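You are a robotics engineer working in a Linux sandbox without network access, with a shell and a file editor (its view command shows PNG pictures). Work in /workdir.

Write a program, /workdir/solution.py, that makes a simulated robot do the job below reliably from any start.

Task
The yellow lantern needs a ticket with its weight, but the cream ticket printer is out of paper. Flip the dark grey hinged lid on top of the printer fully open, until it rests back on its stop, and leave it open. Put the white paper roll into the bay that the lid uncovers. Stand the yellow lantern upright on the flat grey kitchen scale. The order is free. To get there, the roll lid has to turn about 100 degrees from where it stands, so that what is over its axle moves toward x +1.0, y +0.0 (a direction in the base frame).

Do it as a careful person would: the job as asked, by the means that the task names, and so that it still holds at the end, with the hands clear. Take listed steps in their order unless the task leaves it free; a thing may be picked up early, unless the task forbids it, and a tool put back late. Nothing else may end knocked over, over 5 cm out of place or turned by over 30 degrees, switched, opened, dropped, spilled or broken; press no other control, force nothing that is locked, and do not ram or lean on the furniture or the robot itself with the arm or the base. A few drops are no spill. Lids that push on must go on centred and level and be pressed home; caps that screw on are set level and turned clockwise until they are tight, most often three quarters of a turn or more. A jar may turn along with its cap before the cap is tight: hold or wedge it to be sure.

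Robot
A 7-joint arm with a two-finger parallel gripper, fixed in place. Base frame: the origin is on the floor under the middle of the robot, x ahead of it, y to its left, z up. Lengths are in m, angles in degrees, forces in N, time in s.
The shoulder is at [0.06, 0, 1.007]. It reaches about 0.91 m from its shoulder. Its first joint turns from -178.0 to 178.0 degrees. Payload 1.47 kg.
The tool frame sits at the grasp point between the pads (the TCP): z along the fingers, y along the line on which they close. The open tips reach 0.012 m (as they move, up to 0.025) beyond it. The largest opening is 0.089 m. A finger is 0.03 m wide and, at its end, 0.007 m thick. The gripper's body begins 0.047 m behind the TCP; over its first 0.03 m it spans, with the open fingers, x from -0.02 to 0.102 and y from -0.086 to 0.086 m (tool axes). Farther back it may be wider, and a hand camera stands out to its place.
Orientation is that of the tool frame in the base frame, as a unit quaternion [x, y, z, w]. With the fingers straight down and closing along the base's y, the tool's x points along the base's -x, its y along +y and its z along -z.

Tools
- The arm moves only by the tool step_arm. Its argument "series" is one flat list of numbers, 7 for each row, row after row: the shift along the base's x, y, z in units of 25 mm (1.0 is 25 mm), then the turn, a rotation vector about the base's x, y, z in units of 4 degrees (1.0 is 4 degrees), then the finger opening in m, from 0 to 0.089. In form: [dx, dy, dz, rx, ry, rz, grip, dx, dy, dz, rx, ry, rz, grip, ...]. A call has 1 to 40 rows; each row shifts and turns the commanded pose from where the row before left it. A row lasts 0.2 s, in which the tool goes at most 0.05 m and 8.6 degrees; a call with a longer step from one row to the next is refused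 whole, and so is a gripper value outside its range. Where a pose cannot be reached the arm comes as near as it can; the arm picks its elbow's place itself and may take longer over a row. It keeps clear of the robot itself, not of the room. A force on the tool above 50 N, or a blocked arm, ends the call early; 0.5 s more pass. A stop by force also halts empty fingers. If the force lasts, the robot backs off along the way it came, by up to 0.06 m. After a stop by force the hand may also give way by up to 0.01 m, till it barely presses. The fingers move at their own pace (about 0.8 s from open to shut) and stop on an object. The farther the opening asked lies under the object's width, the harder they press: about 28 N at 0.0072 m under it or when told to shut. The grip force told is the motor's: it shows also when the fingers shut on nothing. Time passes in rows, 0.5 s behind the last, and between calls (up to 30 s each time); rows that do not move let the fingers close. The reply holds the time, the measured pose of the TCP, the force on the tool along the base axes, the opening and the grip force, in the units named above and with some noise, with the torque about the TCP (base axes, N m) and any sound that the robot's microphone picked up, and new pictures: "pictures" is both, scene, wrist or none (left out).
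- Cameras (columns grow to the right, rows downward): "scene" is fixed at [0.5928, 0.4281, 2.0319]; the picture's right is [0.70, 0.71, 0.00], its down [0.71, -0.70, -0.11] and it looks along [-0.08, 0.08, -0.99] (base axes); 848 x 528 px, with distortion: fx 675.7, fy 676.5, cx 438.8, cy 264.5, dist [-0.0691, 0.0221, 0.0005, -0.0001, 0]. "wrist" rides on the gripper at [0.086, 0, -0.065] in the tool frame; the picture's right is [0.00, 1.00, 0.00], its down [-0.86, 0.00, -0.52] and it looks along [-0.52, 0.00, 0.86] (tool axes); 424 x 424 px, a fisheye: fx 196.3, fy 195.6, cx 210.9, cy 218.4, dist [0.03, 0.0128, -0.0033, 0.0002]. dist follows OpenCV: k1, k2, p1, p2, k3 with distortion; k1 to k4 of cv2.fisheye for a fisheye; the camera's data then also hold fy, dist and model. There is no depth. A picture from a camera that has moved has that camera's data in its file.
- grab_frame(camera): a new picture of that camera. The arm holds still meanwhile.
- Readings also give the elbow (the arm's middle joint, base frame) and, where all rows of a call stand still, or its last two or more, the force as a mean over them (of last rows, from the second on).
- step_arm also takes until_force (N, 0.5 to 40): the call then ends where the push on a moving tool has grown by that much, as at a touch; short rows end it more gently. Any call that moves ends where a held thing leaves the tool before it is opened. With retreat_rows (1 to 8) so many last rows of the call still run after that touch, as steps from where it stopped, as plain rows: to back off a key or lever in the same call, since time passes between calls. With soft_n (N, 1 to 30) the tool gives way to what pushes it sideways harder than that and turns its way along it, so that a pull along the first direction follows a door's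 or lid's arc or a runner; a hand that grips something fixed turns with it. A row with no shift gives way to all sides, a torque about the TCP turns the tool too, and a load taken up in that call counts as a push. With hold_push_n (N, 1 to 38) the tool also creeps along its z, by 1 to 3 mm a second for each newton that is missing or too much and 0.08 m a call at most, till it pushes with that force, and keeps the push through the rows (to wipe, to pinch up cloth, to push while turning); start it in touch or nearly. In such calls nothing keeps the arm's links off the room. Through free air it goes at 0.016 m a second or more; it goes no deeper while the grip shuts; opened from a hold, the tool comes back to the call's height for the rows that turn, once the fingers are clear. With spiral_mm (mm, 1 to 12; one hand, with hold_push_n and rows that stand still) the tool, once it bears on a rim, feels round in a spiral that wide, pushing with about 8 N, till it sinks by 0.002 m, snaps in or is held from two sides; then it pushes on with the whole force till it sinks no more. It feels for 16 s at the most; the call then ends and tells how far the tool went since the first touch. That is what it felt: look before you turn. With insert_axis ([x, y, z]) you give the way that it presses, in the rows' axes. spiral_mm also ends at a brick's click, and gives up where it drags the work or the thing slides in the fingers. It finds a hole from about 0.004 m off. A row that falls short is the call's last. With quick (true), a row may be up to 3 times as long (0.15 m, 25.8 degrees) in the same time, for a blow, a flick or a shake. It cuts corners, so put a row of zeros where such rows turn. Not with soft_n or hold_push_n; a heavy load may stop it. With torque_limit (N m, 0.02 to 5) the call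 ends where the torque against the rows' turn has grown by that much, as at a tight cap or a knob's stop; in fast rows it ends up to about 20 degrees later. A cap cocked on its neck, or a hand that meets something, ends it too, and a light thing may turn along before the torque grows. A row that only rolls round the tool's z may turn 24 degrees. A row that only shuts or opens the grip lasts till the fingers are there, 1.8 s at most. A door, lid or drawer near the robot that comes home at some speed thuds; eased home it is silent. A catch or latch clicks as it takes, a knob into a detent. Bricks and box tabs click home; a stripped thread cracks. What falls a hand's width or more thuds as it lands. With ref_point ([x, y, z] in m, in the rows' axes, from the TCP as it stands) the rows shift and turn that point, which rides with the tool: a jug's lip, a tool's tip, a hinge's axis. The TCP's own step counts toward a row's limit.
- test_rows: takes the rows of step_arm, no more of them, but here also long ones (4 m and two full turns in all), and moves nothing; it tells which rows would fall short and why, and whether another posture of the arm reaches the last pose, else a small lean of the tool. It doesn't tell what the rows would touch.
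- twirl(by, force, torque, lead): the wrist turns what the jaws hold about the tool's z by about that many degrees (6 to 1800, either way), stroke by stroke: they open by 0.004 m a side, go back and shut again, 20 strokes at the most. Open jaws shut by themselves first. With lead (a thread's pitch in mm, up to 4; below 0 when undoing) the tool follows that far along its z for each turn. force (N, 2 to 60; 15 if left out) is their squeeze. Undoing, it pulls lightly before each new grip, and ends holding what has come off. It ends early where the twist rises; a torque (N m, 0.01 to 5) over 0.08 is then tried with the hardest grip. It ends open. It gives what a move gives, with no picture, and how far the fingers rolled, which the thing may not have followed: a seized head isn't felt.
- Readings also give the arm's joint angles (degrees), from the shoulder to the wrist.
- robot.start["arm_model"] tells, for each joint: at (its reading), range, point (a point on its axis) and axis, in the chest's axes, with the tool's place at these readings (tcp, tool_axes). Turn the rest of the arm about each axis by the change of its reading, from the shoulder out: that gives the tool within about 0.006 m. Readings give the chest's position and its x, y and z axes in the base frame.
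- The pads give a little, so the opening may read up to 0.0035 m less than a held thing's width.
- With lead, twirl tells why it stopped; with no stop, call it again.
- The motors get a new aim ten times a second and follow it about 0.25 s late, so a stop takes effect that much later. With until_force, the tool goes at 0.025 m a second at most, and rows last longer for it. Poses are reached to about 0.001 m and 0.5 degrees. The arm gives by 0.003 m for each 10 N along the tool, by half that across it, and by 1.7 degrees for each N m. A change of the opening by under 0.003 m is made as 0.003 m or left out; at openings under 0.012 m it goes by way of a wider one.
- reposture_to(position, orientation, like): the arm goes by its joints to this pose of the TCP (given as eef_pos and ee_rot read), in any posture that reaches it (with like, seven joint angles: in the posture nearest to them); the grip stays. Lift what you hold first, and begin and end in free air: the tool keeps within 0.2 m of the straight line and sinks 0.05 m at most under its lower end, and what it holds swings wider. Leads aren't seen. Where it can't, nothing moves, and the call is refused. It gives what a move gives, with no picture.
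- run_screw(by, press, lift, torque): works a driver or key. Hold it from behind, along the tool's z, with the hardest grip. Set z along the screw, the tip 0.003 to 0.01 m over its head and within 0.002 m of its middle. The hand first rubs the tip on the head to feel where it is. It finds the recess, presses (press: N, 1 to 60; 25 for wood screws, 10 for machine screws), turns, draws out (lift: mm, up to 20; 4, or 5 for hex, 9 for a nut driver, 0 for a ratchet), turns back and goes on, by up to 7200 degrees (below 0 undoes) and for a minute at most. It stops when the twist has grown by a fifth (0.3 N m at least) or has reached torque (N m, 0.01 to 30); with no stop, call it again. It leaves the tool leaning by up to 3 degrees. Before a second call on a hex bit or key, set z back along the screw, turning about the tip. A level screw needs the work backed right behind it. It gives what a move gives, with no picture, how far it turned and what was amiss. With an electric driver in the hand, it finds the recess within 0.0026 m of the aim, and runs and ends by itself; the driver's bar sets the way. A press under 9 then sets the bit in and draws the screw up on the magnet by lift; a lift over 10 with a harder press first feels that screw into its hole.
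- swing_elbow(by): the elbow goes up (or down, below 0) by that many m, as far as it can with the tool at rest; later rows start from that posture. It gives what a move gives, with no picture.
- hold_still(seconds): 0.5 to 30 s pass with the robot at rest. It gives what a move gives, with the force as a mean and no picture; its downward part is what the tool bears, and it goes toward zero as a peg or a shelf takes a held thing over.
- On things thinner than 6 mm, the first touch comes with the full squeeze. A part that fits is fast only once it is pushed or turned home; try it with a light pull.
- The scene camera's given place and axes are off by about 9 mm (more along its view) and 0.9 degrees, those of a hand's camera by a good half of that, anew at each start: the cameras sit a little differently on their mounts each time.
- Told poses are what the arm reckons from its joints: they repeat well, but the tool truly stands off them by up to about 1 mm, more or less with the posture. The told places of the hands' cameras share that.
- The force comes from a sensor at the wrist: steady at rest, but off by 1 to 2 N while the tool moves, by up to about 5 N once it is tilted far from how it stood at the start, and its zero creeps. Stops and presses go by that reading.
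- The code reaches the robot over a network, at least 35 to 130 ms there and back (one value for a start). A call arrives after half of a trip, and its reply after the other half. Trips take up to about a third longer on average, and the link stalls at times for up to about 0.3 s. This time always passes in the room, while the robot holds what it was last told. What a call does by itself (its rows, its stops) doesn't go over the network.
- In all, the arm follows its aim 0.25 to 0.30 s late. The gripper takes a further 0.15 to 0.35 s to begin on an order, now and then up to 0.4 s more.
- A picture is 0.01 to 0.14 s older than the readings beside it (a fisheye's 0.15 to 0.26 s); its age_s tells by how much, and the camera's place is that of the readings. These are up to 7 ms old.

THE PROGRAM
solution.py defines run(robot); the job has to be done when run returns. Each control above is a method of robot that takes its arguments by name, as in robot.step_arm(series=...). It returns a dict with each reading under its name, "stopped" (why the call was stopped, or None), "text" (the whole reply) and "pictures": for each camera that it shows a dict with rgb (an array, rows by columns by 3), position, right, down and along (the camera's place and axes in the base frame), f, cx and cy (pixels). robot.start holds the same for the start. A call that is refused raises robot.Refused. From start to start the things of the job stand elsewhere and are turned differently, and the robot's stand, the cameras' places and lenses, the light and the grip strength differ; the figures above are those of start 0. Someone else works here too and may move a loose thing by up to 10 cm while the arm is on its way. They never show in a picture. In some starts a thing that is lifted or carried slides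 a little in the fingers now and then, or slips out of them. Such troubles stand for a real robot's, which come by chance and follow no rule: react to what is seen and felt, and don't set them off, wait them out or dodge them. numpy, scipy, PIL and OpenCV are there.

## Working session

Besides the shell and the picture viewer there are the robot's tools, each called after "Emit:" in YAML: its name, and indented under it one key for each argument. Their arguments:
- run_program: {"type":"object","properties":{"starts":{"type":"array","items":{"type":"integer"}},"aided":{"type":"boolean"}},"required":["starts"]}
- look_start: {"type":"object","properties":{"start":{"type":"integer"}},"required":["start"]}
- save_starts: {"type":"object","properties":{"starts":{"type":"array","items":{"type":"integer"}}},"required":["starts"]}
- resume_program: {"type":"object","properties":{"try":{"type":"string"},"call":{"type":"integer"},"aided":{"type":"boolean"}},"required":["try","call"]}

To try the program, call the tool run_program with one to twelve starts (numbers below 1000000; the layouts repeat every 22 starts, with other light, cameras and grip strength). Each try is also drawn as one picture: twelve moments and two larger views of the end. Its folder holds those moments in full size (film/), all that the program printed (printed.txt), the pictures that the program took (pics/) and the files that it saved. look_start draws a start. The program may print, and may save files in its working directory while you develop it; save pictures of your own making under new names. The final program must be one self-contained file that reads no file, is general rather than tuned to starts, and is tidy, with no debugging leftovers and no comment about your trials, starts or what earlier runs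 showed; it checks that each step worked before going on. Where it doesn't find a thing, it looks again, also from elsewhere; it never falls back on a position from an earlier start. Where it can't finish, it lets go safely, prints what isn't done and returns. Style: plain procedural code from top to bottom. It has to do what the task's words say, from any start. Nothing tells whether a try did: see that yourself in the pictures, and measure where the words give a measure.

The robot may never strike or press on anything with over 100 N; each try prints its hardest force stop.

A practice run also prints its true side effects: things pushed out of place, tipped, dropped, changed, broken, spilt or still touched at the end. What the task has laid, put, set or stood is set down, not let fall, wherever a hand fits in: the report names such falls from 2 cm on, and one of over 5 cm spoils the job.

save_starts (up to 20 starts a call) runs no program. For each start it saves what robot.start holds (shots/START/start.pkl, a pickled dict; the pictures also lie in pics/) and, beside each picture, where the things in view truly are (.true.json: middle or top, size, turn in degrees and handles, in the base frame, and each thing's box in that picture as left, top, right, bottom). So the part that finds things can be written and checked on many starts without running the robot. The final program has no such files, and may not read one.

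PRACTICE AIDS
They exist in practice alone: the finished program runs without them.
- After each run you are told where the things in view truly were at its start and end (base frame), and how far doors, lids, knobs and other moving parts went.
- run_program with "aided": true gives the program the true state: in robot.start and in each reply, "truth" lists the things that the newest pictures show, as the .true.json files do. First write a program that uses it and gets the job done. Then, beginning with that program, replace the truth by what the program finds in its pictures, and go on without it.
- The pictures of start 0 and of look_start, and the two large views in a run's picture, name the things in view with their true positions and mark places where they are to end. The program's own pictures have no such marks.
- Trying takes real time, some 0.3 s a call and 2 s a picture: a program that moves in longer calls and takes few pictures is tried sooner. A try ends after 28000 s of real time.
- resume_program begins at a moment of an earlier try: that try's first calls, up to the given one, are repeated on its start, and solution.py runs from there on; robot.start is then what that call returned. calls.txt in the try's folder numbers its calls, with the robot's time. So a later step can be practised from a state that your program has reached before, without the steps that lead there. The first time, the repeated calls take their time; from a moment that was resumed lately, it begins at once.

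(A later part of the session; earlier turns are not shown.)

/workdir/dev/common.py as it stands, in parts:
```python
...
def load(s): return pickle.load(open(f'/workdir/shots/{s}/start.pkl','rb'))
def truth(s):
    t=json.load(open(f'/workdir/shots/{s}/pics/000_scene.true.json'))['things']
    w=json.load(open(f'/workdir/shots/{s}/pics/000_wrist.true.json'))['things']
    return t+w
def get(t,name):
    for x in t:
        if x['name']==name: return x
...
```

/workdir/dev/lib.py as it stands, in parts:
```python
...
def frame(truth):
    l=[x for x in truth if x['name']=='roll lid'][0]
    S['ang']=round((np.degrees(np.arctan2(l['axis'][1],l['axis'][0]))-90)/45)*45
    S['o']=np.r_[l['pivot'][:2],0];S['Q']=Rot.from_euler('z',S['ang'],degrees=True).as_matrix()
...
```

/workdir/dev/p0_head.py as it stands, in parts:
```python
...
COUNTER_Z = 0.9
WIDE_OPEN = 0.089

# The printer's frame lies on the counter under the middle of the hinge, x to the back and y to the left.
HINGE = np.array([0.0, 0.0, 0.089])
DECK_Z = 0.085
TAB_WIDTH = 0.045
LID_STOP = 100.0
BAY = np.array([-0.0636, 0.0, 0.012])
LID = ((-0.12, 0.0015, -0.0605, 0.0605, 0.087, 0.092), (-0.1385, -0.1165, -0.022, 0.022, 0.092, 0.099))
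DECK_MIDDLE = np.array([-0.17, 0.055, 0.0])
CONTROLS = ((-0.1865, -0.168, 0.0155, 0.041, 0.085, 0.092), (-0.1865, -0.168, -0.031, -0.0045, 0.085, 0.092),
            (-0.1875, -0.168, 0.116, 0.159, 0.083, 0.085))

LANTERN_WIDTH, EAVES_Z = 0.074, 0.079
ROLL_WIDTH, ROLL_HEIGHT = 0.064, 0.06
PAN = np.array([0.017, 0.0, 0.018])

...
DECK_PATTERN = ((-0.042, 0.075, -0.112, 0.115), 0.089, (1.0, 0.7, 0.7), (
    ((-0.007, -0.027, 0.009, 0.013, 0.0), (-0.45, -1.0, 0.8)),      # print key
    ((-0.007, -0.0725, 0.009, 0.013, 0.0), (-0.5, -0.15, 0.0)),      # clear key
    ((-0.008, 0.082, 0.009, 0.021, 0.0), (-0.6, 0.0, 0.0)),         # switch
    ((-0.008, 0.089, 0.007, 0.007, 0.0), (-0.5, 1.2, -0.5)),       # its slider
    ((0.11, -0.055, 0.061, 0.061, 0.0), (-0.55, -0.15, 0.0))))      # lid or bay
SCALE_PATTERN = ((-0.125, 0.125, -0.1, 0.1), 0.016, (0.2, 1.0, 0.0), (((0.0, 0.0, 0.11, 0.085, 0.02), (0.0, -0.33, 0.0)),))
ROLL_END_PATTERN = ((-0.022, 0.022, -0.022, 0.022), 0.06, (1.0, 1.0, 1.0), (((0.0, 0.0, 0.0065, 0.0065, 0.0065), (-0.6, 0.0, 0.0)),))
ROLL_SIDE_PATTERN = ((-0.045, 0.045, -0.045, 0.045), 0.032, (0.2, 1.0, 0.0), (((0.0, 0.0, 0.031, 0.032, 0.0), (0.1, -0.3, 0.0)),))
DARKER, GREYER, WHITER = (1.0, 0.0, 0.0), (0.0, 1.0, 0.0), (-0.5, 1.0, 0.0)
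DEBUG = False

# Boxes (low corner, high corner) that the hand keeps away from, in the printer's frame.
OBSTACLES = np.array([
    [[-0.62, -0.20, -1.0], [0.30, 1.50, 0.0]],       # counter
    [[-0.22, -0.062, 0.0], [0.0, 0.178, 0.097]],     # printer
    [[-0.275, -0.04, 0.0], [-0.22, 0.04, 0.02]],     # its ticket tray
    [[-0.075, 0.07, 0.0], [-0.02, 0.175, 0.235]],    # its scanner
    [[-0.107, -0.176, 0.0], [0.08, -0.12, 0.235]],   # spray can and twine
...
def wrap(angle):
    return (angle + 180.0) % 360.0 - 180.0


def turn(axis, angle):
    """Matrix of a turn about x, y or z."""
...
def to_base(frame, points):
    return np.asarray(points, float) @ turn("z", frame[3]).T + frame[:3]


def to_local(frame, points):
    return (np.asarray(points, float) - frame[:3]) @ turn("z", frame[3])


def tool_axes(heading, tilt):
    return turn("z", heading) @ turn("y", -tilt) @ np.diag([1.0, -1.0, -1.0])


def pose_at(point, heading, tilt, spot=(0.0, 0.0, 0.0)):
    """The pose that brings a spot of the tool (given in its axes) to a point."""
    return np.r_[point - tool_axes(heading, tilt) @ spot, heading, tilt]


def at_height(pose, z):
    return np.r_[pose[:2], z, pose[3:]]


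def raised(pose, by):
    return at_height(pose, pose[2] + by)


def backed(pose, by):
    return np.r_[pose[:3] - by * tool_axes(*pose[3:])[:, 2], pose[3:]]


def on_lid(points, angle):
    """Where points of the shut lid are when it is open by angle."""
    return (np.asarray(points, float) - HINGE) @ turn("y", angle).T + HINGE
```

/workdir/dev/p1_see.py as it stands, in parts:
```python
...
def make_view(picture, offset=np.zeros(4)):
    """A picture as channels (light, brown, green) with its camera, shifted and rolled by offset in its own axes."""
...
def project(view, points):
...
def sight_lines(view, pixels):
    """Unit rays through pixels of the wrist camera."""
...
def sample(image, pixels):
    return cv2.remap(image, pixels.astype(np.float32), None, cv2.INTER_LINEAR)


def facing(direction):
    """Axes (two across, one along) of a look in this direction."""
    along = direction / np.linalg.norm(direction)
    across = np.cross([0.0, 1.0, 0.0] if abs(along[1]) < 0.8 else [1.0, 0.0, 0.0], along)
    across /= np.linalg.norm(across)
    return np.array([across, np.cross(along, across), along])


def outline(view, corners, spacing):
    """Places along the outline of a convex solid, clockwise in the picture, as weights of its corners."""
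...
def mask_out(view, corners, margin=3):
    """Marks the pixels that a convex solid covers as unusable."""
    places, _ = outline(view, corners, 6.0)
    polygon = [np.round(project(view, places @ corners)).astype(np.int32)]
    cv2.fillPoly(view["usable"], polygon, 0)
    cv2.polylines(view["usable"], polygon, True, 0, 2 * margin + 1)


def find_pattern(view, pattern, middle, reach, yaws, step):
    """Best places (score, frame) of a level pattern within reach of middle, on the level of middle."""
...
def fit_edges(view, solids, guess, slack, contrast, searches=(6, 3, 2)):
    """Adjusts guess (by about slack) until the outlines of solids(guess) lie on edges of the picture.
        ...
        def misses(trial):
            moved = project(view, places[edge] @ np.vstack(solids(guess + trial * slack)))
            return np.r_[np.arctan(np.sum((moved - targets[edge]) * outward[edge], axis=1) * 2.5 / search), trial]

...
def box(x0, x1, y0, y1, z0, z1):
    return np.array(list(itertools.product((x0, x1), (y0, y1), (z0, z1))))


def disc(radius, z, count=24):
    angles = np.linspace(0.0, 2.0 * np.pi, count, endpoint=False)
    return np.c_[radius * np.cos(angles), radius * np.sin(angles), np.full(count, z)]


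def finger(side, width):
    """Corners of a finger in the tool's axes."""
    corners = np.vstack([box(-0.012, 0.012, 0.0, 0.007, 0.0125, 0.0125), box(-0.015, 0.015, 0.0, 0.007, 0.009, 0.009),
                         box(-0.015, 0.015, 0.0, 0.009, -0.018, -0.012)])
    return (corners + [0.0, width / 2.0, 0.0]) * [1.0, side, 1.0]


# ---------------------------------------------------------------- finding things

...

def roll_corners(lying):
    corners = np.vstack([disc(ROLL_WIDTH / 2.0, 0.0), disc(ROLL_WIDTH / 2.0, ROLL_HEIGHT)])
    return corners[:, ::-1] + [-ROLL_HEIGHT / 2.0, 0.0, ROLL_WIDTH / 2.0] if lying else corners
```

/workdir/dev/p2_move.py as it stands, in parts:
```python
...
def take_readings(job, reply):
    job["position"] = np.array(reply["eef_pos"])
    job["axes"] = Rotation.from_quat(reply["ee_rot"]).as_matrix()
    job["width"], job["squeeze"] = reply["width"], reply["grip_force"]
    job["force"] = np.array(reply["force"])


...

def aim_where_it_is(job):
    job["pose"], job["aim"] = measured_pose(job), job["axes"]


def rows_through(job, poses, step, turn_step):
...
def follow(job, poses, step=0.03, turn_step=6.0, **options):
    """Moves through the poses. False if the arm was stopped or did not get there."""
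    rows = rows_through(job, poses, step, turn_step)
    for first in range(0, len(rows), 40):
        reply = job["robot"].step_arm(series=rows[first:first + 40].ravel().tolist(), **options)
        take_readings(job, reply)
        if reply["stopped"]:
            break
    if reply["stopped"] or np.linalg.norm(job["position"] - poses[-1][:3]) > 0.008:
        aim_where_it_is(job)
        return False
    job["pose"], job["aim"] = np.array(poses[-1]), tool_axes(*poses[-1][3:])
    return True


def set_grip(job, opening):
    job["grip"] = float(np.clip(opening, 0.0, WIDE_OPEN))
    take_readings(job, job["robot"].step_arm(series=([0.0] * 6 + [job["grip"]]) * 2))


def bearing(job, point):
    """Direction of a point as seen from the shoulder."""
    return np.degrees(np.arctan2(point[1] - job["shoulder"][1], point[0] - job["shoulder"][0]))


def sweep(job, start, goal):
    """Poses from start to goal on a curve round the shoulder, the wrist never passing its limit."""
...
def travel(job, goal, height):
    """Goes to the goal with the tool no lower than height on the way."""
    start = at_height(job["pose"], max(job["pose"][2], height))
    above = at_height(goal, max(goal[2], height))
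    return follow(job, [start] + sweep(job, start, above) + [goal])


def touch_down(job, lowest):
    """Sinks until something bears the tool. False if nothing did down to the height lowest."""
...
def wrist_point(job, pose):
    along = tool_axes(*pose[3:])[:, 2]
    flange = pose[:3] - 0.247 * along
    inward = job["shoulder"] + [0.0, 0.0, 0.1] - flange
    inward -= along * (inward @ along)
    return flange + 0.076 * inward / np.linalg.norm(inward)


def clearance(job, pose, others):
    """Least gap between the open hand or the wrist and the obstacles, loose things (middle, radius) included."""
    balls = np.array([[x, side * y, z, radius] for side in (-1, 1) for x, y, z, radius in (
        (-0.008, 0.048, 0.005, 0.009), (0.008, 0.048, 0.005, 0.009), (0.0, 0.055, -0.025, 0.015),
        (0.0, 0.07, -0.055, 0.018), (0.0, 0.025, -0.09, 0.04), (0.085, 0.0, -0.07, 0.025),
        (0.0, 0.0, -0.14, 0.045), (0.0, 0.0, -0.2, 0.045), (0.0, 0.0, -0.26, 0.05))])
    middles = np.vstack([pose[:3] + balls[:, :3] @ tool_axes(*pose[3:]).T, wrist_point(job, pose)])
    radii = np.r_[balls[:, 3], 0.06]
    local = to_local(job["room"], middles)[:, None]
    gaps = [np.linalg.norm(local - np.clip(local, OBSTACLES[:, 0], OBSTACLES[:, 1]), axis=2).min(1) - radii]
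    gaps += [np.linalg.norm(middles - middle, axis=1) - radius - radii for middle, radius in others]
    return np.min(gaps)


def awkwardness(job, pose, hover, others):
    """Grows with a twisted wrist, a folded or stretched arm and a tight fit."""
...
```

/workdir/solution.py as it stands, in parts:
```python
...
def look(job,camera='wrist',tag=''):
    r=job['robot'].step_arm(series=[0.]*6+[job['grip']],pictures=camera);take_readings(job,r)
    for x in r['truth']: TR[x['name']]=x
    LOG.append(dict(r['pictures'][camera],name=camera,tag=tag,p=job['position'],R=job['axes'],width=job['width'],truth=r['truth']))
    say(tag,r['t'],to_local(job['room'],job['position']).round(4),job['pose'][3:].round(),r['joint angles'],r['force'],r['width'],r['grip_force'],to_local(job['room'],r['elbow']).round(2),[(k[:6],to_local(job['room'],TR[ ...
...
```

```bash
cd /workdir/dev
python3 - <<'E'
s=open('p1_see.py').read()
s=s[:s.index('# ---------------------------------------------------------------- finding things')]
s+='''def roll_corners(lying):
    corners = np.vstack([disc(ROLL_WIDTH / 2.0, 0.0), disc(ROLL_WIDTH / 2.0, ROLL_HEIGHT)])
    return corners[:, ::-1] + [-ROLL_HEIGHT / 2.0, 0.0, ROLL_WIDTH / 2.0] if lying else corners


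def scale_corners():
    return np.vstack([disc(0.02, 0.0, 16) + corner for corner in box(-0.09, 0.09, -0.065, 0.065, 0.012, 0.016)])


def lid_parts(angle):
    return [on_lid(box(*sides), angle) for sides in LID]


def lantern_axes(lantern):
    """A lantern is the middle of its foot, its yaw and its leans about its own y and x."""
    return turn("z", lantern[3]) @ turn("y", lantern[4]) @ turn("x", lantern[5])


def lantern_corners(lantern):
    ring = disc(0.0135, 0.0, 12)[:, [2, 0, 1]] + [0.0, 0.0, 0.1205]
    corners = np.vstack([box(-0.0346, 0.0346, -0.0346, 0.0346, 0.0, 0.005), box(-0.037, 0.037, -0.037, 0.037, 0.076, EAVES_Z),
                         box(-0.0086, 0.0086, -0.0086, 0.0086, 0.105, 0.11), ring])
    return lantern[:3] + corners @ lantern_axes(lantern).T


def lantern_middle(lantern):
    return lantern[:3] + LANTERN_MIDDLE * lantern_axes(lantern)[:, 2]


# ---------------------------------------------------------------- finding things

def camera_offset(job, pictures):
    """How the wrist camera sits on its mount, from the outline of the open fingers in these pictures."""
    view = make_view(dict(pictures[-1], rgb=np.max([picture["rgb"] for picture in pictures], axis=0)))
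    fingers = [job["position"] + finger(side, job["width"]) @ job["axes"].T for side in (-1, 1)]
    fingers = [(part - view["position"]) @ view["axes"].T for part in fingers]

    def solids(offset):
        return [view["position"] + (part - offset[:3]) @ turn("z", offset[3]).T @ view["axes"] for part in fingers]

    fits = [fit_edges(view, solids, (*shift, 0.0), (0.006, 0.006, 0.006, 0.3), DARKER, (9, 6, 3, 2))
            for shift in itertools.product((-0.007, 0.0, 0.007), repeat=3)]
    note("offset", *max(fits, key=lambda fit: fit[1]))  # DEBUG
    return max(fits, key=lambda fit: fit[1])[0]


def wrist_view(job, picture):
    """The wrist picture without the gripper."""
    view, half = make_view(picture, job["offset"]), job["width"] / 2.0
    link = np.vstack([box(-0.016, 0.016, half - 0.002, half + 0.012, -0.02, -0.02), box(0.0, 0.016, half, half + 0.025, -0.025, -0.025),
                      box(-0.016, 0.016, min(half - 0.01, 0.025), 0.086, -0.047, -0.047)])
    for part in (finger(-1, job["width"]), finger(1, job["width"]), link, link * [1.0, -1.0, 1.0],
                 box(0.0, 0.03, -0.06, 0.06, -0.07, -0.047)):
        mask_out(view, job["position"] + part @ job["axes"].T)
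    return view


def fit_frame(view, parts, frame, contrast, searches=(6, 3, 2)):
    """Shifts and turns a frame on its level until its parts match the picture."""
    def solids(flat):
        return [to_base(np.insert(flat, 2, frame[2]), part) for part in parts]

    flat, quality = fit_edges(view, solids, np.delete(frame, 2), (0.01, 0.01, 4.0), contrast, searches)
    return np.insert(flat, 2, frame[2]), quality


def still_there(view, parts, frame, contrast):
    fitted, quality = fit_frame(view, parts, frame, contrast)
    note("still there", fitted - frame, quality)  # DEBUG
    return quality > 0.4 and np.linalg.norm(fitted[:2] - frame[:2]) < 0.008


def find_printer(view, near, reach, yaws):
    """The printer's frame, by the keys and the switch on its deck."""
    controls = [box(*sides) - DECK_MIDDLE for sides in CONTROLS]
    for score, deck in find_pattern(view, DECK_PATTERN, np.r_[near[:2], COUNTER_Z], reach, yaws, 0.004)[:3]:
        deck, quality = fit_frame(view, controls, deck, DARKER)
        note("printer", score, quality)  # DEBUG
        if score > 0.6 and score + quality > 1.35:
            return np.r_[to_base(deck, -DECK_MIDDLE), wrap(deck[3])]
    return None


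def lid_angle(view, printer):
    """How far the lid is open, or None if its outline is not clear."""
    def solids(angle):
        return [to_base(printer, part) for part in lid_parts(angle[0])]

    fits = [fit_edges(view, solids, [guess], [6.0], DARKER) for guess in range(0, 101, 10)]
    angle, quality = max(fits, key=lambda fit: fit[1])
    note("lid", angle, quality)  # DEBUG
    return angle[0] if quality > 0.5 else None


def find_scale(job, view):
    """The scale's frame, its x toward the back of the counter."""
    middle, yaws = to_base(job["room"], [-0.35, 0.2, 0.0]), job["room"][3] + np.arange(-90, 90, 6)
    for score, scale in find_pattern(view, SCALE_PATTERN, middle, 0.3, yaws, 0.005)[:3]:
        scale, quality = fit_frame(view, [scale_corners()], scale, GREYER)
        note("scale", score, quality)  # DEBUG
        if score > 0.6 and quality > 0.65:
            return scale
    return None


def ground_under(job, point):
    """Height of what bears a thing at this place, or None beyond the counter."""
    x, y, _ = to_local(job["printer"], point[:3])
    if -0.217 < x < 0.0 and -0.061 < y < 0.175:
        return COUNTER_Z + (BAY[2] if max(abs(x - BAY[0]), abs(y)) < 0.052 else DECK_Z + 0.004)
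    if job["scale"] is not None and np.all(np.abs(to_local(job["scale"], point[:3])[:2]) < SCALE_HALF):
        return COUNTER_Z + PAN[2]
    x, y, _ = to_local(job["room"], point[:3])
    return COUNTER_Z if -0.62 < x < 0.0 and -0.2 < y < 0.6 else None


def find_roll(job, view, near, reach):
    """The roll's frame and lean (0 or 90), on the counter, the scale or the printer's deck."""
    for level in COUNTER_Z + np.array([0.0, DECK_Z + 0.004, PAN[2]]):
        for score, roll in find_pattern(view, ROLL_END_PATTERN, np.r_[near[:2], level], reach, [0.0], 0.002):
            if score > 0.7 and ground_under(job, roll) == level:
                fitted, quality = fit_frame(view, [disc(ROLL_WIDTH / 2.0, ROLL_HEIGHT)], roll, WHITER, (4, 3, 2))
                note("roll", level, score, quality)  # DEBUG
                if score + quality > 1.35:
                    return np.r_[(roll + fitted) / 2.0, 0.0]
    for score, roll in find_pattern(view, ROLL_SIDE_PATTERN, np.r_[near[:2], COUNTER_Z], reach, range(0, 90, 15), 0.004)[:12]:
        if score > 0.6 and ground_under(job, roll) == COUNTER_Z:
            fits = [fit_frame(view, [roll_corners(True)], roll + [0.0, 0.0, 0.0, yaw], WHITER) for yaw in (0.0, 90.0)]
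            roll, quality = max(fits, key=lambda fit: fit[1])
            note("lying roll", score, [fit[1] for fit in fits])  # DEBUG
            if quality > 0.7:
                return np.r_[roll, 90.0]
    return None


def bay_is_filled(view, printer):
    """Whether something white hides the dark floor of the bay."""
    xs, ys = np.meshgrid(np.linspace(-0.08, -0.02, 12), np.linspace(-0.045, 0.045, 16))
    floor = to_base(printer, np.dstack([xs, ys, np.full(xs.shape, BAY[2])]))
    note("bay", np.percentile(sample(view["channels"], project(view, floor))[..., 0], [10, 50, 80, 90]))  # DEBUG
    return np.mean(sample(view["channels"], project(view, floor))[..., 0] > 0.6) > 0.15


def yellow_blobs(job, view):
    """Patches of the lantern's colour over the counter: a rough middle, and how far they extend in each direction."""
    _, brown, green = np.moveaxis(cv2.GaussianBlur(view["channels"], (0, 0), 0.7), 2, 0)
    count, labels, stats, _ = cv2.connectedComponentsWithStats(np.uint8((green > 0.22) & (brown > -0.2)) & view["usable"])
    hidden = cv2.erode(view["usable"], np.ones((5, 5))) == 0
    blobs = []
    for label in np.flatnonzero(stats[1:, cv2.CC_STAT_AREA] > 400) + 1:
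        rim = cv2.findContours(np.uint8(labels == label), cv2.RETR_EXTERNAL, cv2.CHAIN_APPROX_NONE)[0][0][:, 0]
        lines = sight_lines(view, rim)
        axes = facing(lines.mean(0))
        middle = view["position"] + axes[2] * (COUNTER_Z + LANTERN_MIDDLE - view["position"][2]) / min(axes[2, 2], -0.01)
        reach = (lines @ axes[:2].T) / (lines @ axes[2])[:, None] @ FAN
        free = reach[hidden[rim[:, 1], rim[:, 0]]].max(0, initial=-np.inf) < reach.max(0) - 0.005
        if ground_under(job, middle) is not None and to_local(job["room"], middle)[0] < -0.14:
            blobs.append({"middle": middle, "camera": view["position"], "axes": axes, "reach": reach.max(0), "free": free})
    return blobs


def fit_lantern(blobs, guess, slack):
    """Fits the lantern's extent in every direction to that of the blobs. Gives the lantern and by how much it misses."""
    def gaps(change):
        corners, parts = lantern_corners(guess + change * slack), []
        for blob in blobs:
            seen = (corners - blob["camera"]) @ blob["axes"].T
            gap = ((seen[:, :2] / np.maximum(seen[:, 2:], 0.01) @ FAN).max(0) - blob["reach"]) * seen[:, 2].mean()
            parts.append(np.where(blob["free"], gap, np.minimum(gap, 0.0)))
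        return np.concatenate(parts)

    change = np.zeros(6)
    for scale in (0.01, 0.002):
        change = least_squares(lambda trial: np.r_[np.arctan(gaps(trial) / scale), 0.5 * trial], change, max_nfev=20).x
    return guess + change * slack, np.sum(np.abs(gaps(change))) / max(1, sum(blob["free"].sum() for blob in blobs))


def lantern_near(middle, yaw, lean, roll=0.0):
    lantern = np.r_[middle, yaw, lean, roll]
    lantern[:3] -= LANTERN_MIDDLE * lantern_axes(lantern)[:, 2]
    return lantern


def find_lantern(job, view, last=None):
    """The lantern, taken to stand upright unless it leaned when last seen."""
    fits = []
    for blob in yellow_blobs(job, view):
        if blob["free"].mean() < 0.5:
            continue
        if last is not None and not is_upright(last):
            guesses = [lantern_near(np.r_[blob["middle"][:2], lantern_middle(last)[2]], *last[3:])]
        else:
            foot = np.r_[blob["middle"][:2], ground_under(job, blob["middle"])]
            guesses = [np.r_[foot, yaw, 0.0, 0.0] for yaw in range(0, 180, 30)]
        fits += [fit_lantern([blob], guess, np.array([0.05, 0.05, 0.0, 40.0, 0.0, 0.0])) for guess in guesses]
    lantern, miss = min(fits, key=lambda fit: fit[1], default=(None, 1.0))
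    note("lantern", miss * 1000, lantern)  # DEBUG
    return lantern if miss < 0.004 else None


def is_upright(lantern):
    return lantern_axes(lantern)[2, 2] > np.cos(np.radians(5.0))


'''
open('p1_see.py','w').write(s)

s=open('p0_head.py').read()
s=s.replace('LANTERN_WIDTH, EAVES_Z = 0.074, 0.079','LANTERN_WIDTH, EAVES_Z, LANTERN_MIDDLE = 0.074, 0.079, 0.055')
s=s.replace('PAN = np.array([0.017, 0.0, 0.018])','SCALE_HALF = np.array([0.11, 0.085])\nPAN = np.array([0.017, 0.0, 0.018])')
s=s.replace('(-0.022, 0.022, -0.022, 0.022)','(-0.018, 0.018, -0.018, 0.018)').replace('0.0065, 0.0065, 0.0065','0.007, 0.007, 0.007')
s=s.replace('DEBUG = False\n','FAN = np.array([np.cos(np.arange(48) * np.pi / 24.0), np.sin(np.arange(48) * np.pi / 24.0)])\n')
s=s.replace('''# Boxes (low corner''','''# Places (x, y, z, tilt) from which the wrist camera looks over the counter, in the printer's frame.
LOOKOUTS = ((-0.40, 0.0, 0.30, 25.0), (-0.50, -0.09, 0.27, 15.0), (-0.42, 0.17, 0.27, 35.0), (-0.29, -0.08, 0.27, 25.0))

# Boxes (low corner''')
open('p0_head.py','w').write(s)

s=open('p2_move.py').read()
s=s.replace('''def bearing(job, point):''','''def look(job):
    reply = job["robot"].step_arm(series=[0.0] * 6 + [job["grip"]], pictures="wrist")
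    take_readings(job, reply)
    record(job, reply)  # DEBUG
    return wrist_view(job, reply["pictures"]["wrist"])


def holds(job, width):
    return job["squeeze"] > 8.0 and abs(job["width"] - width) < 0.006


def bearing(job, point):''')
s=s.replace('''        if reply["stopped"]:
            break
''','''        if reply["stopped"]:
            note("STOP", reply["stopped"], reply["force"], reply["width"], reply["grip_force"])  # DEBUG
            break
''')
s=s.replace('''        aim_where_it_is(job)
        return False
    job["pose"], job["aim"] = np.array''','''        note("SHORT", job["position"] - poses[-1][:3], reply["text"][:200] if not reply["stopped"] else "")  # DEBUG
        aim_where_it_is(job)
        return False
    job["pose"], job["aim"] = np.array''')
s=s.replace('''def clearance(job, pose, others):
    """Least gap between the open hand or the wrist and the obstacles, loose things (middle, radius) included."""''','''def clearance(job, pose, others, load=(0.0, 0.0)):
    """Least gap of the hand, the wrist and a load (depth under the tool, radius) to obstacles and others (middle, radius)."""''')
s=s.replace('''wrist_point(job, pose)])
    radii = np.r_[balls[:, 3], 0.06]''','''wrist_point(job, pose), raised(pose, -load[0])[:3]])
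    radii = np.r_[balls[:, 3], 0.06, load[1]]''')
s=s.rstrip()+'''


def best_grasp(job, grasps, others):
    """The least awkward of the grasps (pose, extra cost) that the arm can reach."""
    ranked = sorted(grasps, key=lambda grasp: grasp[1] + awkwardness(job, grasp[0], grasp[0][2] + STAGES[0], others))
    for pose, _ in ranked[:6]:
        hover = raised(pose, STAGES[0])
        rows = rows_through(job, sweep(job, job["pose"], hover)[::3] + [hover, pose], 1.0, 90.0)
        if "every row is in reach" in job["robot"].test_rows(series=rows[:40].ravel().tolist())["text"]:
            return pose
        note("out of reach", pose)  # DEBUG
    return ranked[0][0] if ranked else None


def low_path(job, goal, hang, load, others):
    """A way to the goal's place for a load that hangs so far under the tool: over the counter, as low as is clear."""
    for lift in (0.04, 0.085, 0.125):
        start, end = at_height(job["pose"], max(job["pose"][2], COUNTER_Z + hang + lift)), at_height(goal, COUNTER_Z + hang + lift)
        direct = sweep(job, start, end)
        needed = min(0.008, clearance(job, start, others, load), clearance(job, end, others, load)) - 0.001
        aside = turn("z", 90.0) @ (end[:3] - start[:3]) * [1.0, 1.0, 0.0]
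        for detour in (0.0, 0.05, -0.05, 0.1, -0.1):
            middle = direct[len(direct) // 2] + np.r_[detour * aside / (np.linalg.norm(aside) + 1e-6), 0.0, 0.0]
            path = [start] + sweep(job, start, middle) + sweep(job, middle, end)
            inland = np.all(to_local(job["room"], middle[:3])[:2] > OBSTACLES[0, 0, :2] + 0.05)
            if (inland or not detour) and min(clearance(job, pose, others, load) for pose in path) > needed:
                note("path", lift, detour)  # DEBUG
                return path
    return [start] + direct


def carry(job, poses, width, **options):
    """Moves through the poses with a thing of this width. False if it was lost or the way was blocked."""
    for _ in range(3):
        if follow(job, poses, step=0.02, turn_step=5.0, **options) or not holds(job, width):
            return holds(job, width)
        if np.linalg.norm(job["force"]) > 15.0 or "until_force" in options:
            return False
        poses = poses[np.argmin([np.linalg.norm(pose[:3] - job["pose"][:3]) for pose in poses]):]
    return False


'''
open('p2_move.py','w').write(s)
s=open('p0_head.py').read()
s=s.replace('WIDE_OPEN = 0.089\n','WIDE_OPEN = 0.089\nSTAGES = (0.105, 0.07, 0.035, 0.0)      # heights over a grasp at which the hand looks again on its way down\n')
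open('p0_head.py','w').write(s)
E
cat > p3_job.py <<'E'
# ---------------------------------------------------------------- looking round

def find_room(job):
    """Finds the printer roughly, and with it the counter and what stands round it."""
    reply = job["robot"].start
    for _ in range(3):
        for camera in ("scene", "wrist"):
            job["room"] = find_printer(make_view(reply["pictures"][camera]), [0.45, 0.0], 0.7, range(0, 360, 4))
            if job["room"] is not None:
                job["printer"] = job["room"]
                return True
        inward = turn("z", bearing(job, job["pose"])) @ [-0.03, 0.0, 0.05]
        follow(job, [job["pose"] + np.r_[inward, 0.0, 0.0]], until_force=8.0)
        reply = job["robot"].step_arm(series=[0.0] * 6 + [job["grip"]], pictures="both")
    return False


def lookout(job, index):
    *place, tilt = LOOKOUTS[index]
    point = to_base(job["room"], place)
    return pose_at(point, bearing(job, point), tilt)


def get_ready(job):
    """Leaves the shelves, turns the camera to the far side of the hand and calibrates it."""
    robot, pose = job["robot"], job["pose"]
    pictures = [robot.start["pictures"]["wrist"]]
    x, y, z = to_local(job["room"], pose[:3])
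    away = np.r_[to_base(job["room"], [min(x, -0.46), y, z]), pose[3:]]
    free = to_base(job["room"], [-0.47, -0.05, max(z, 0.36)])
    follow(job, [away] + sweep(job, away, np.r_[free, away[3] + bearing(job, free) - bearing(job, away), away[4]]))
    pictures.append(robot.grab_frame(camera="wrist")["pictures"]["wrist"])
    goal = lookout(job, 0)
    try:
        take_readings(job, robot.reposture_to(position=goal[:3].tolist(), like=[goal[3], -15, 0, 100, 0, 70, 0],
                                              orientation=Rotation.from_matrix(tool_axes(*goal[3:])).as_quat().tolist()))
        aim_where_it_is(job)
    except robot.Refused:
        travel(job, goal, goal[2])
    reply = robot.step_arm(series=[0.0] * 6 + [job["grip"]], pictures="wrist")
    take_readings(job, reply)
    job["offset"] = camera_offset(job, pictures + [reply["pictures"]["wrist"]])


def survey(job, sight):
    """Looks from one lookout after the other until sight(view) finds something."""
    for index in range(len(LOOKOUTS)):
        job["grip"] = WIDE_OPEN
        travel(job, lookout(job, index), COUNTER_Z + 0.2)
        found = sight(look(job))
        if found is not None:
            return found
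    return None


def update_printer(job, view):
    printer = find_printer(view, to_base(job["printer"], DECK_MIDDLE), 0.12, job["printer"][3] + np.arange(-30, 31, 3))
    if printer is not None:
        job["printer"] = printer
    return printer


def update_scale(job, view):
    scale = find_scale(job, view)
    if scale is not None:
        job["scale"] = scale
    return scale


def roll_anywhere(job, view):
    return find_roll(job, view, to_base(job["room"], [-0.35, 0.08, 0.0]), 0.3)


def face_printer(job):
    """Looks at the printer from its front and finds it anew. Gives the view, or None."""
    job["grip"] = WIDE_OPEN
    for x, y, z, heading, tilt in ((-0.21, 0.0, 0.2, 5.0, 45.0), (-0.25, 0.02, 0.23, 10.0, 42.0), (-0.3, 0.0, 0.28, 20.0, 35.0)):
        travel(job, pose_at(to_base(job["printer"], [x, y, z]), job["printer"][3] + heading, tilt), COUNTER_Z + 0.2)
        view = look(job)
        if update_printer(job, view) is not None:
            return view
    return None


# ---------------------------------------------------------------- picking and placing

def pick_up(job, thing, sight, grasps, width, others):
    """Goes down to the thing in stages, finding it anew at each, and grips it. Gives it as last seen, or None."""
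    stage = 0
    for _ in range(14):
        if stage == 0:
            follow(job, [at_height(job["pose"], max(job["pose"][2], thing[2] + 0.17))])
            grasp = best_grasp(job, grasps(thing), others)
            if grasp is None or not travel(job, raised(grasp, STAGES[0]), COUNTER_Z + 0.18):
                return None
        else:
            grasp = min(grasps(thing), key=lambda new: abs(wrap(new[0][3] - grasp[3])) + abs(new[0][4] - grasp[4]))[0]
            if not follow(job, [at_height(grasp, job["pose"][2]), raised(grasp, STAGES[stage])], until_force=5.0):
                return None
        seen = sight(look(job), thing)
        last = stage == len(STAGES) - 1
        if seen is None and not last:
            return None
        moved = 0.0 if seen is None else np.linalg.norm(seen[:2] - thing[:2])
        note("stage", stage, moved)  # DEBUG
        if moved > (0.005 if last else 0.015):
            thing, stage = seen, 0
        elif not last:
            thing, stage = seen, stage + 1
        else:
            set_grip(job, width - 0.012)
            return thing if holds(job, width) else None
    return None


def let_go(job, opening, back=0.0):
    """Opens the fingers and takes the hand off, first back along them and then up."""
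    set_grip(job, opening)
    away = backed(job["pose"], back)
    follow(job, [away, at_height(away, max(away[2], COUNTER_Z + 0.16))], until_force=8.0)


def give_up_hold(job):
    """Sets down what the hand may still hold, on the counter in front of the printer, and takes the hand off."""
    if job["squeeze"] > 8.0 and job["width"] > 0.055:
        travel(job, pose_at(to_base(job["printer"], [-0.36, 0.03, 0.13]), *job["pose"][3:]), job["pose"][2])
        touch_down(job, COUNTER_Z + 0.04)
    let_go(job, min(WIDE_OPEN, job["width"] + 0.02))


# ---------------------------------------------------------------- the lantern

def lean_toward(lantern, heading):
    up = lantern_axes(lantern)[:, 2] @ turn("z", heading)
    return np.degrees(np.arctan2(up[0], up[2]))


def lantern_grasps(lantern):
    """Grasps across the eaves from which the lantern can be stood upright."""
    axes, grasps = lantern_axes(lantern), []
    for normal in (axes[:, 0], axes[:, 1], -axes[:, 0], -axes[:, 1]):
        heading = np.degrees(np.arctan2(normal[0], -normal[1]))
        for standing_tilt in (40.0, 52.0, 65.0):
            tilt = standing_tilt - lean_toward(lantern, heading)
            if abs(normal[2]) < 0.35 and -32.0 < tilt < 66.0:
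                pose = pose_at(lantern[:3] + EAVES_Z * axes[:, 2], heading, tilt, (0.0, 0.0, 0.003))
                grasps.append((pose, ((standing_tilt - 40.0) / 15.0) ** 2 + (normal[2] / 0.1) ** 2))
    return grasps


def study_lantern(job, middle):
    """Finds how the lantern leans or lies, from three sides."""
    blobs = []
    for side in (-75.0, 180.0, 75.0):
        point = middle + turn("z", bearing(job, middle) + side) @ [0.09, 0.0, 0.0] - turn("z", bearing(job, middle)) @ [0.04, 0.0, 0.0]
        travel(job, pose_at(np.r_[point[:2], COUNTER_Z + 0.21], bearing(job, point), 38.0), COUNTER_Z + 0.21)
        near = [blob for blob in yellow_blobs(job, look(job)) if np.linalg.norm(blob["middle"] - middle) < 0.08]
        blobs += sorted(near, key=lambda blob: np.linalg.norm(blob["middle"] - middle))[:1]
    if len(blobs) < 2:
        return None
    middle = np.mean([blob["middle"] for blob in blobs], axis=0)
    fits = [fit_lantern(blobs, lantern_near(middle, yaw, lean), np.array([0.05, 0.05, 0.02, 40.0, 25.0, 8.0]))
            for yaw in range(0, 360, 30) for lean in (10.0, 85.0)]
    lantern, miss = min(fits, key=lambda fit: fit[1])
    note("studied", miss * 1000, lantern)  # DEBUG
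    return lantern if miss < 0.005 else None


def locate_lantern(job, view):
    if job["scale"] is None or not still_there(view, [scale_corners()], job["scale"], GREYER):
        update_scale(job, view)
    job["roll"] = roll_anywhere(job, view)
    lantern = find_lantern(job, view)
    if lantern is not None:
        grounds = {ground_under(job, corner) for corner in lantern_corners(lantern)[:8]} - {None}
        if len(grounds) == 1:
            return lantern
    for blob in yellow_blobs(job, view):
        lantern = study_lantern(job, blob["middle"])
        if lantern is not None:
            return lantern
    return None


def is_on_pan(job, lantern):
    x, y, z = to_local(job["scale"], lantern[:3]) - PAN
    return is_upright(lantern) and max(abs(x), abs(y)) < 0.025 and abs(z) < 0.008


def put_on_scale(job, tilt, others):
    """Carries the held lantern to the scale and sets it down with the tool at this tilt."""
    doubted = None
    for _ in range(4):
        pan = to_base(job["scale"], PAN)
        before = pose_at(pan - turn("z", bearing(job, pan)) @ [0.17, 0.0, 0.0], bearing(job, pan), tilt)
        if not carry(job, low_path(job, before, EAVES_Z, (0.035, 0.068), others), LANTERN_WIDTH):
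            return False
        if update_scale(job, look(job)) is None:
            continue
        pan = to_base(job["scale"], PAN)
        goal = pose_at(pan + [0.0, 0.0, EAVES_Z], bearing(job, pan), tilt, (0.0, 0.0, 0.003))
        if not carry(job, [at_height(goal, max(job["pose"][2], goal[2] + 0.022)), raised(goal, 0.022)], LANTERN_WIDTH):
            return False
        confirmed = doubted is not None and np.linalg.norm(pan - doubted) < 0.008
        if confirmed or still_there(look(job), [scale_corners()], job["scale"], GREYER):
            if not touch_down(job, goal[2] - 0.008) or not holds(job, LANTERN_WIDTH):
                return False
            note("set down", job["position"][2] - goal[2])  # DEBUG
            let_go(job, WIDE_OPEN, back=0.1)
            return True
        doubted = pan
    return False


def stand_lantern(job):
    for attempt in range(6):
        lantern = survey(job, lambda view: locate_lantern(job, view))
        if lantern is None or (job["scale"] is None and survey(job, lambda view: update_scale(job, view)) is None):
            return False
        job["lantern"] = lantern
        if is_on_pan(job, lantern) or attempt == 5:
            return is_on_pan(job, lantern)
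        others = [] if job["roll"] is None else [(job["roll"][:3] + [0.0, 0.0, 0.025], 0.045)]
        lantern = pick_up(job, lantern, lambda view, last: find_lantern(job, view, last), lantern_grasps, LANTERN_WIDTH, others)
        if lantern is None or not put_on_scale(job, job["pose"][4] + lean_toward(lantern, job["pose"][3]), others):
            give_up_hold(job)


# ---------------------------------------------------------------- the lid

def raise_lid(job, angle):
    """Pinches the lid's tab from both sides and swings the lid half open."""
    printer, corner = job["printer"], (-0.015, 0.0, 0.022)      # the fingers' lowest corner
    angle = 0.0 if angle < 8.0 else angle
    pinch = pose_at(to_base(printer, on_lid([-0.13, 0.0, DECK_Z + 0.003], angle)), printer[3], 35.0, corner)
    job["grip"] = TAB_WIDTH + 0.015
    if not follow(job, [raised(pinch, 0.042)]):
        return
    if angle == 0.0 and not still_there(look(job), lid_parts(0.0), printer, DARKER) and not job["tab doubted"]:
        job["tab doubted"] = True
        return
    if not follow(job, [raised(pinch, 0.009 if angle == 0.0 else 0.0)], until_force=4.0):
        return
    if angle == 0.0:
        if not touch_down(job, pinch[2] - 0.012) or job["position"][2] > pinch[2] + 0.003:
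            return
        note("deck", job["position"][2] - pinch[2])  # DEBUG
        follow(job, [raised(job["pose"], 0.003)])
    set_grip(job, TAB_WIDTH - 0.009)
    if holds(job, TAB_WIDTH):
        pivot = np.array([-0.125, 0.0, 0.095])
        spot = (to_base(printer, on_lid(pivot, angle)) - job["pose"][:3]) @ job["aim"]
        follow(job, [pose_at(to_base(printer, on_lid(pivot + [0.0015 * (step - angle) / 50.0, 0.0, 0.0], step)), printer[3], 35.0, spot)
                     for step in np.linspace(angle, 56.0, 15)[1:]])
    set_grip(job, TAB_WIDTH + 0.013)
    follow(job, [backed(job["pose"], 0.03)])


def push_lid(job, force):
    """Pushes the half-open lid back with the shut fingers. True if it was felt to come against its stop."""
    printer, tip = job["printer"], (0.015, 0.0, 0.025)

    def under_lid(angle):
        return pose_at(to_base(printer, on_lid([-0.105, 0.0, 0.087], angle)), printer[3] + 10.0, 62.0, tip)

    set_grip(job, 0.0)
    before = pose_at(to_base(printer, [-0.155, 0.0, 0.145]), printer[3] + 10.0, 62.0, tip)
    stopped = False
    if follow(job, [before] + [under_lid(angle) for angle in range(32, 93, 4)], step=0.015):
        stopped = not follow(job, [under_lid(angle) for angle in range(93, 109)], until_force=force)
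    x, _, z = to_local(printer, job["position"] + job["axes"] @ tip) - HINGE
    note("pushed", stopped, np.degrees(np.arctan2(z, -x)), job["force"])  # DEBUG
    follow(job, [backed(job["pose"], 0.06)])
    return stopped and np.degrees(np.arctan2(z, -x)) > LID_STOP - 5.0


def open_lid(job):
    for attempt in range(7):
        view = face_printer(job)
        if view is None:
            return False
        angle = lid_angle(view, job["printer"])
        if angle is not None and angle > LID_STOP - (5.0 if job["stop felt"] else 1.5):
            return True
        if attempt == 6:
            return False
        if angle is not None and angle < 38.0:
            raise_lid(job, angle)
        else:
            job["stop felt"] = push_lid(job, min(2.5 + 0.5 * attempt, 5.0))


# ---------------------------------------------------------------- the roll

def roll_grasps(job, roll):
    """Grasps near the top: across a standing roll, by the ends of a lying one."""
    headings = roll[3] + np.array([-90.0, 90.0]) if roll[4] else bearing(job, roll) + np.arange(-90.0, 91.0, 10.0)
    return [(pose_at(roll[:3] + [0.0, 0.0, ROLL_GRASP_Z], heading, 35.0), 0.0) for heading in headings]


def put_in_bay(job, width, others):
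    """Carries the held roll to the printer and sets it down on the floor of the bay."""
    doubted = None
    for _ in range(4):
        before = pose_at(to_base(job["printer"], [-0.325, 0.0, 0.0]), job["printer"][3] + 15.0, 40.0 - 5.0)
        if job["pose"][2] > COUNTER_Z + 0.17:
            path = [at_height(before, job["pose"][2])]
        else:
            path = low_path(job, before, ROLL_GRASP_Z, (0.033, 0.044), others)
        if not carry(job, path, width):
            return False
        update_printer(job, look(job))
        printer = job["printer"]
        goal = pose_at(to_base(printer, BAY + [-0.004, 0.0, ROLL_GRASP_Z]), printer[3] + 4.0, 35.0)
        front = pose_at(to_base(printer, [-0.28, 0.0, 0.18]), *goal[3:])
        if not carry(job, [front, at_height(goal, front[2])], width):
            return False
        confirmed = doubted is not None and np.linalg.norm(goal[:3] - doubted[:3]) < 0.006
        if confirmed or still_there(look(job), lid_parts(LID_STOP), printer, DARKER):
            if carry(job, [raised(goal, 0.025)], width, until_force=4.0) and touch_down(job, goal[2] - 0.01) and holds(job, width):
                note("set down", job["position"][2] - goal[2])  # DEBUG
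                let_go(job, width + 0.009)
                return True
            if not carry(job, [at_height(job["pose"], front[2])], width):
                return False
        doubted = goal
    return False


def load_roll(job):
    for attempt in range(6):
        view = face_printer(job)
        if view is None:
            return False
        roll = find_roll(job, view, to_base(job["printer"], DECK_MIDDLE), 0.15)
        if roll is None and bay_is_filled(view, job["printer"]):
            return True
        if roll is None:
            roll = survey(job, lambda view: roll_anywhere(job, view))
        if roll is None or attempt == 5:
            return False
        width = ROLL_HEIGHT if roll[4] else ROLL_WIDTH
        others = [] if job["lantern"] is None else [(lantern_middle(job["lantern"]), 0.08)]
        roll = pick_up(job, roll, lambda view, last: find_roll(job, view, last, 0.12), lambda roll: roll_grasps(job, roll), width, others)
        if roll is None or not put_in_bay(job, width, others):
            give_up_hold(job)


# ---------------------------------------------------------------- the job

def run(robot):
    job = {"robot": robot, "grip": WIDE_OPEN, "scale": None, "lantern": None, "roll": None, "stop felt": False, "tab doubted": False,
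           "shoulder": np.array(robot.start["chest position"]) + robot.start["arm_model"]["point"][1]}
    take_readings(job, robot.start)
    aim_where_it_is(job)
    if not find_room(job):
        print("Nothing is done: the printer was not found.")
        return
    get_ready(job)
    if survey(job, lambda view: update_printer(job, view)) is not None:
        job["room"] = job["printer"]
    hook(job, "ready")  # DEBUG

    # The second round only looks, unless something has come undone.
    for _ in range(2):
        lantern_done = stand_lantern(job)
        lid_done = open_lid(job)
        roll_done = lid_done and load_roll(job)
    travel(job, lookout(job, 0), COUNTER_Z + 0.2)

    for done, step in ((lantern_done, "the lantern on the scale"), (lid_done, "the lid fully open"), (roll_done, "the roll in the bay")):
        print("Done:" if done else "Not done:", step)
E
sed -i 's/^ROLL_WIDTH, ROLL_HEIGHT = 0.064, 0.06/ROLL_WIDTH, ROLL_HEIGHT, ROLL_GRASP_Z = 0.064, 0.06, 0.063/' p0_head.py
cat > p9_debug.py <<'E'


import pickle,sys,traceback
LOG=[];np.set_printoptions(precision=4,suppress=True,linewidth=200)
def note(*a):
    print('  ',*[round(float(x),4) if isinstance(x,(float,np.floating)) else x for x in a],file=open('dbg.txt','a'))
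def record(job,r):
    f=sys._getframe(2);tag=f.f_code.co_name
    LOG.append(dict(r['pictures']['wrist'],name='wrist',tag=tag,p=job['position'],R=job['axes'],width=job['width'],truth=r.get('truth',[]),job={k:v for k,v in job.items() if k!='robot'}))
    print(len(LOG)-1,tag,'t',r['t'],to_local(job['room'],job['position']).round(3),round(wrap(job['pose'][3]-job['room'][3])),round(job['pose'][4]),np.round(r['joint angles']).astype(int).tolist(),r['width'],r['grip_force'],
      [(t['name'][:6],t['centre'],t['yaw'],t['tilt']) for t in r.get('truth',[]) if t['name'][:6] in('yellow','ticket')],file=open('dbg.txt','a'))
def hook(job,where): pass
_run=run
def run(robot):
    try: _run(robot)
    finally: pickle.dump(LOG,open('log.pkl','wb'))
E
cat > build.sh <<'E'
#!/bin/bash
cd /workdir/dev
if [ "$1" = final ]; then cat p0_head.py p1_see.py p2_move.py p3_job.py | grep -v '# DEBUG$' > ../solution.py
else cat p0_head.py p1_see.py p2_move.py p3_job.py p9_debug.py $2 > ../solution.py; fi
python3 -m py_compile ../solution.py && wc -l ../solution.py
E
chmod +x build.sh; ./build.sh debug
cat > t.py <<'E'
import sys;sys.path.insert(0,'/workdir/dev')
import common as C,numpy as np,cv2,pickle,time,glob
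np.set_printoptions(precision=4,suppress=True,linewidth=200)
for _f in ('p0_head','p1_see','p2_move','p3_job'): exec(open(f'/workdir/dev/{_f}.py').read())
def note(*a): print('  ',*[round(float(x),3) if isinstance(x,(float,np.floating)) else x for x in a],end=';')
def truth_frame(t):
    l=C.get(t,'roll lid');yaw=np.degrees(np.arctan2(l['axis'][1],l['axis'][0]))-90
    f=np.r_[l['pivot'][:2],0.9,yaw];f[:3]=to_base(f,[0,0.0025,0]);return f
def draw(view,rgb,parts,sc=3,im=None,col=(0,0,255)):
    if im is None: im=(255*(cv2.resize(np.ascontiguousarray(rgb[:,:,::-1]),None,fx=sc,fy=sc,interpolation=cv2.INTER_CUBIC)/255.)**0.7).astype(np.uint8)
    for p in parts:
        pl,_=outline(view,p,3.0)
        for u,v in (project(view,pl@p)+0.5)*sc-0.5: cv2.circle(im,(int(u*16),int(v*16)),16,col,-1,cv2.LINE_AA,4)
    return im
def tile(ims,cols,f='/workdir/dev/a.png'):
    ims=list(ims)
    while len(ims)%cols: ims.append(ims[0]*0)
    cv2.imwrite(f,np.vstack([np.hstack(ims[i:i+cols]) for i in range(0,len(ims),cols)]))
def jv(c): return c['job'],wrist_view(c['job'],c)
E
cat > t2.py <<'E'
from t import *
for s in range(0,40):
    st=C.load(s);tf=truth_frame(C.truth(s));t0=time.time()
    P=find_printer(make_view(st['pictures']['scene']),[0.45,0],0.7,range(0,360,4))
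    print(s,P if P is None else (P-tf).round(3),round(time.time()-t0,1))
E
python3 t2.py | awk '{printf "%s |", $0} NR%2==0{print ""}'
```

```text
1039 ../solution.py
   printer 0.87 0.882;0 [ 0.01  -0.034  0.     0.012] 1.5 |   printer 0.869 0.923;1 [ 0.009 -0.006  0.     0.439] 1.5 |
   printer 0.852 0.87;2 [0.005 0.013 0.    0.156] 1.6 |   printer 0.863 1.0;3 [ 0.005 -0.017  0.    -0.438] 1.5 |
   printer 0.839 0.857;4 [-0.016  0.01   0.     0.213] 1.5 |   printer 0.874 0.977;5 [0.024 0.01  0.    0.087] 1.5 |
   printer 0.871 0.942;6 [ 0.025 -0.008  0.     0.739] 1.5 |   printer 0.856 0.796;7 [-0.007 -0.019  0.     0.58 ] 1.5 |
   printer 0.855 0.759;8 [-0.027  0.019  0.     0.084] 1.5 |   printer 0.838 0.85;9 [ 0.019 -0.029  0.    -0.235] 1.6 |
   printer 0.846 1.0;10 [-0.     0.004  0.     0.466] 2.0 |   printer 0.851 0.87;11 [-0.006 -0.001  0.    -0.222] 1.5 |
   printer 0.861 0.931;12 [ 0.009 -0.007  0.     0.949] 1.5 |   printer 0.867 0.981;13 [-0.015  0.017  0.     0.603] 1.5 |
   printer 0.854 0.883;14 [-0.001 -0.009  0.    -0.307] 1.5 |   printer 0.863 1.0;15 [-0.012 -0.007  0.    -0.742] 1.6 |
   printer 0.845 0.817;16 [-0.015 -0.008  0.    -0.034] 1.5 |   printer 0.863 0.889;17 [ 0.014 -0.002  0.    -0.064] 1.5 |
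   printer 0.85 0.893;18 [ 0.003 -0.011  0.     0.078] 1.8 |   printer 0.845 0.727;19 [-0.019 -0.004  0.     0.196] 2.0 |
   printer 0.835 0.704;20 [-0.001  0.002  0.    -0.102] 2.0 |   printer 0.857 0.889;21 [-0.    -0.007  0.    -0.045] 1.8 |
   printer 0.875 0.926;22 [ 0.019 -0.002  0.     0.182] 1.6 |   printer 0.853 0.897;23 [0.008 0.009 0.    0.248] 1.6 |
   printer 0.845 0.926;24 [-0.013 -0.     0.    -0.332] 1.5 |   printer 0.874 0.907;25 [0.006 0.018 0.    0.412] 1.5 |
   printer 0.858 0.929;26 [-0.009 -0.019  0.    -0.425] 1.5 |   printer 0.845 0.907;27 [-0.007  0.005  0.    -0.688] 1.5 |
   printer 0.845 0.917;28 [-0.019  0.004  0.    -0.649] 1.5 |   printer 0.837 0.875;29 [-0.015  0.003  0.    -0.829] 1.5 |
   printer 0.854 0.944;30 [ 0.004 -0.003  0.    -0.441] 1.5 |   printer 0.849 0.977;31 [-0.03  -0.015  0.    -0.   ] 1.5 |
   printer 0.869 1.0;32 [0.004 0.021 0.    0.252] 1.6 |   printer 0.845 0.821;33 [-0.006  0.014  0.     0.476] 1.5 |
   printer 0.868 0.857;34 [0.007 0.005 0.    0.768] 1.6 |   printer 0.867 0.906;35 [ 0.004 -0.003  0.     0.047] 1.6 |
   printer 0.841 0.821;36 [0.014 0.022 0.    0.882] 1.5 |   printer 0.871 1.0;37 [-0.009  0.014  0.     0.035] 1.5 |
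   printer 0.849 0.909;38 [0.02  0.011 0.    0.381] 1.6 |   printer 0.873 0.925;39 [-0.     0.002  0.     0.487] 1.6 |
```

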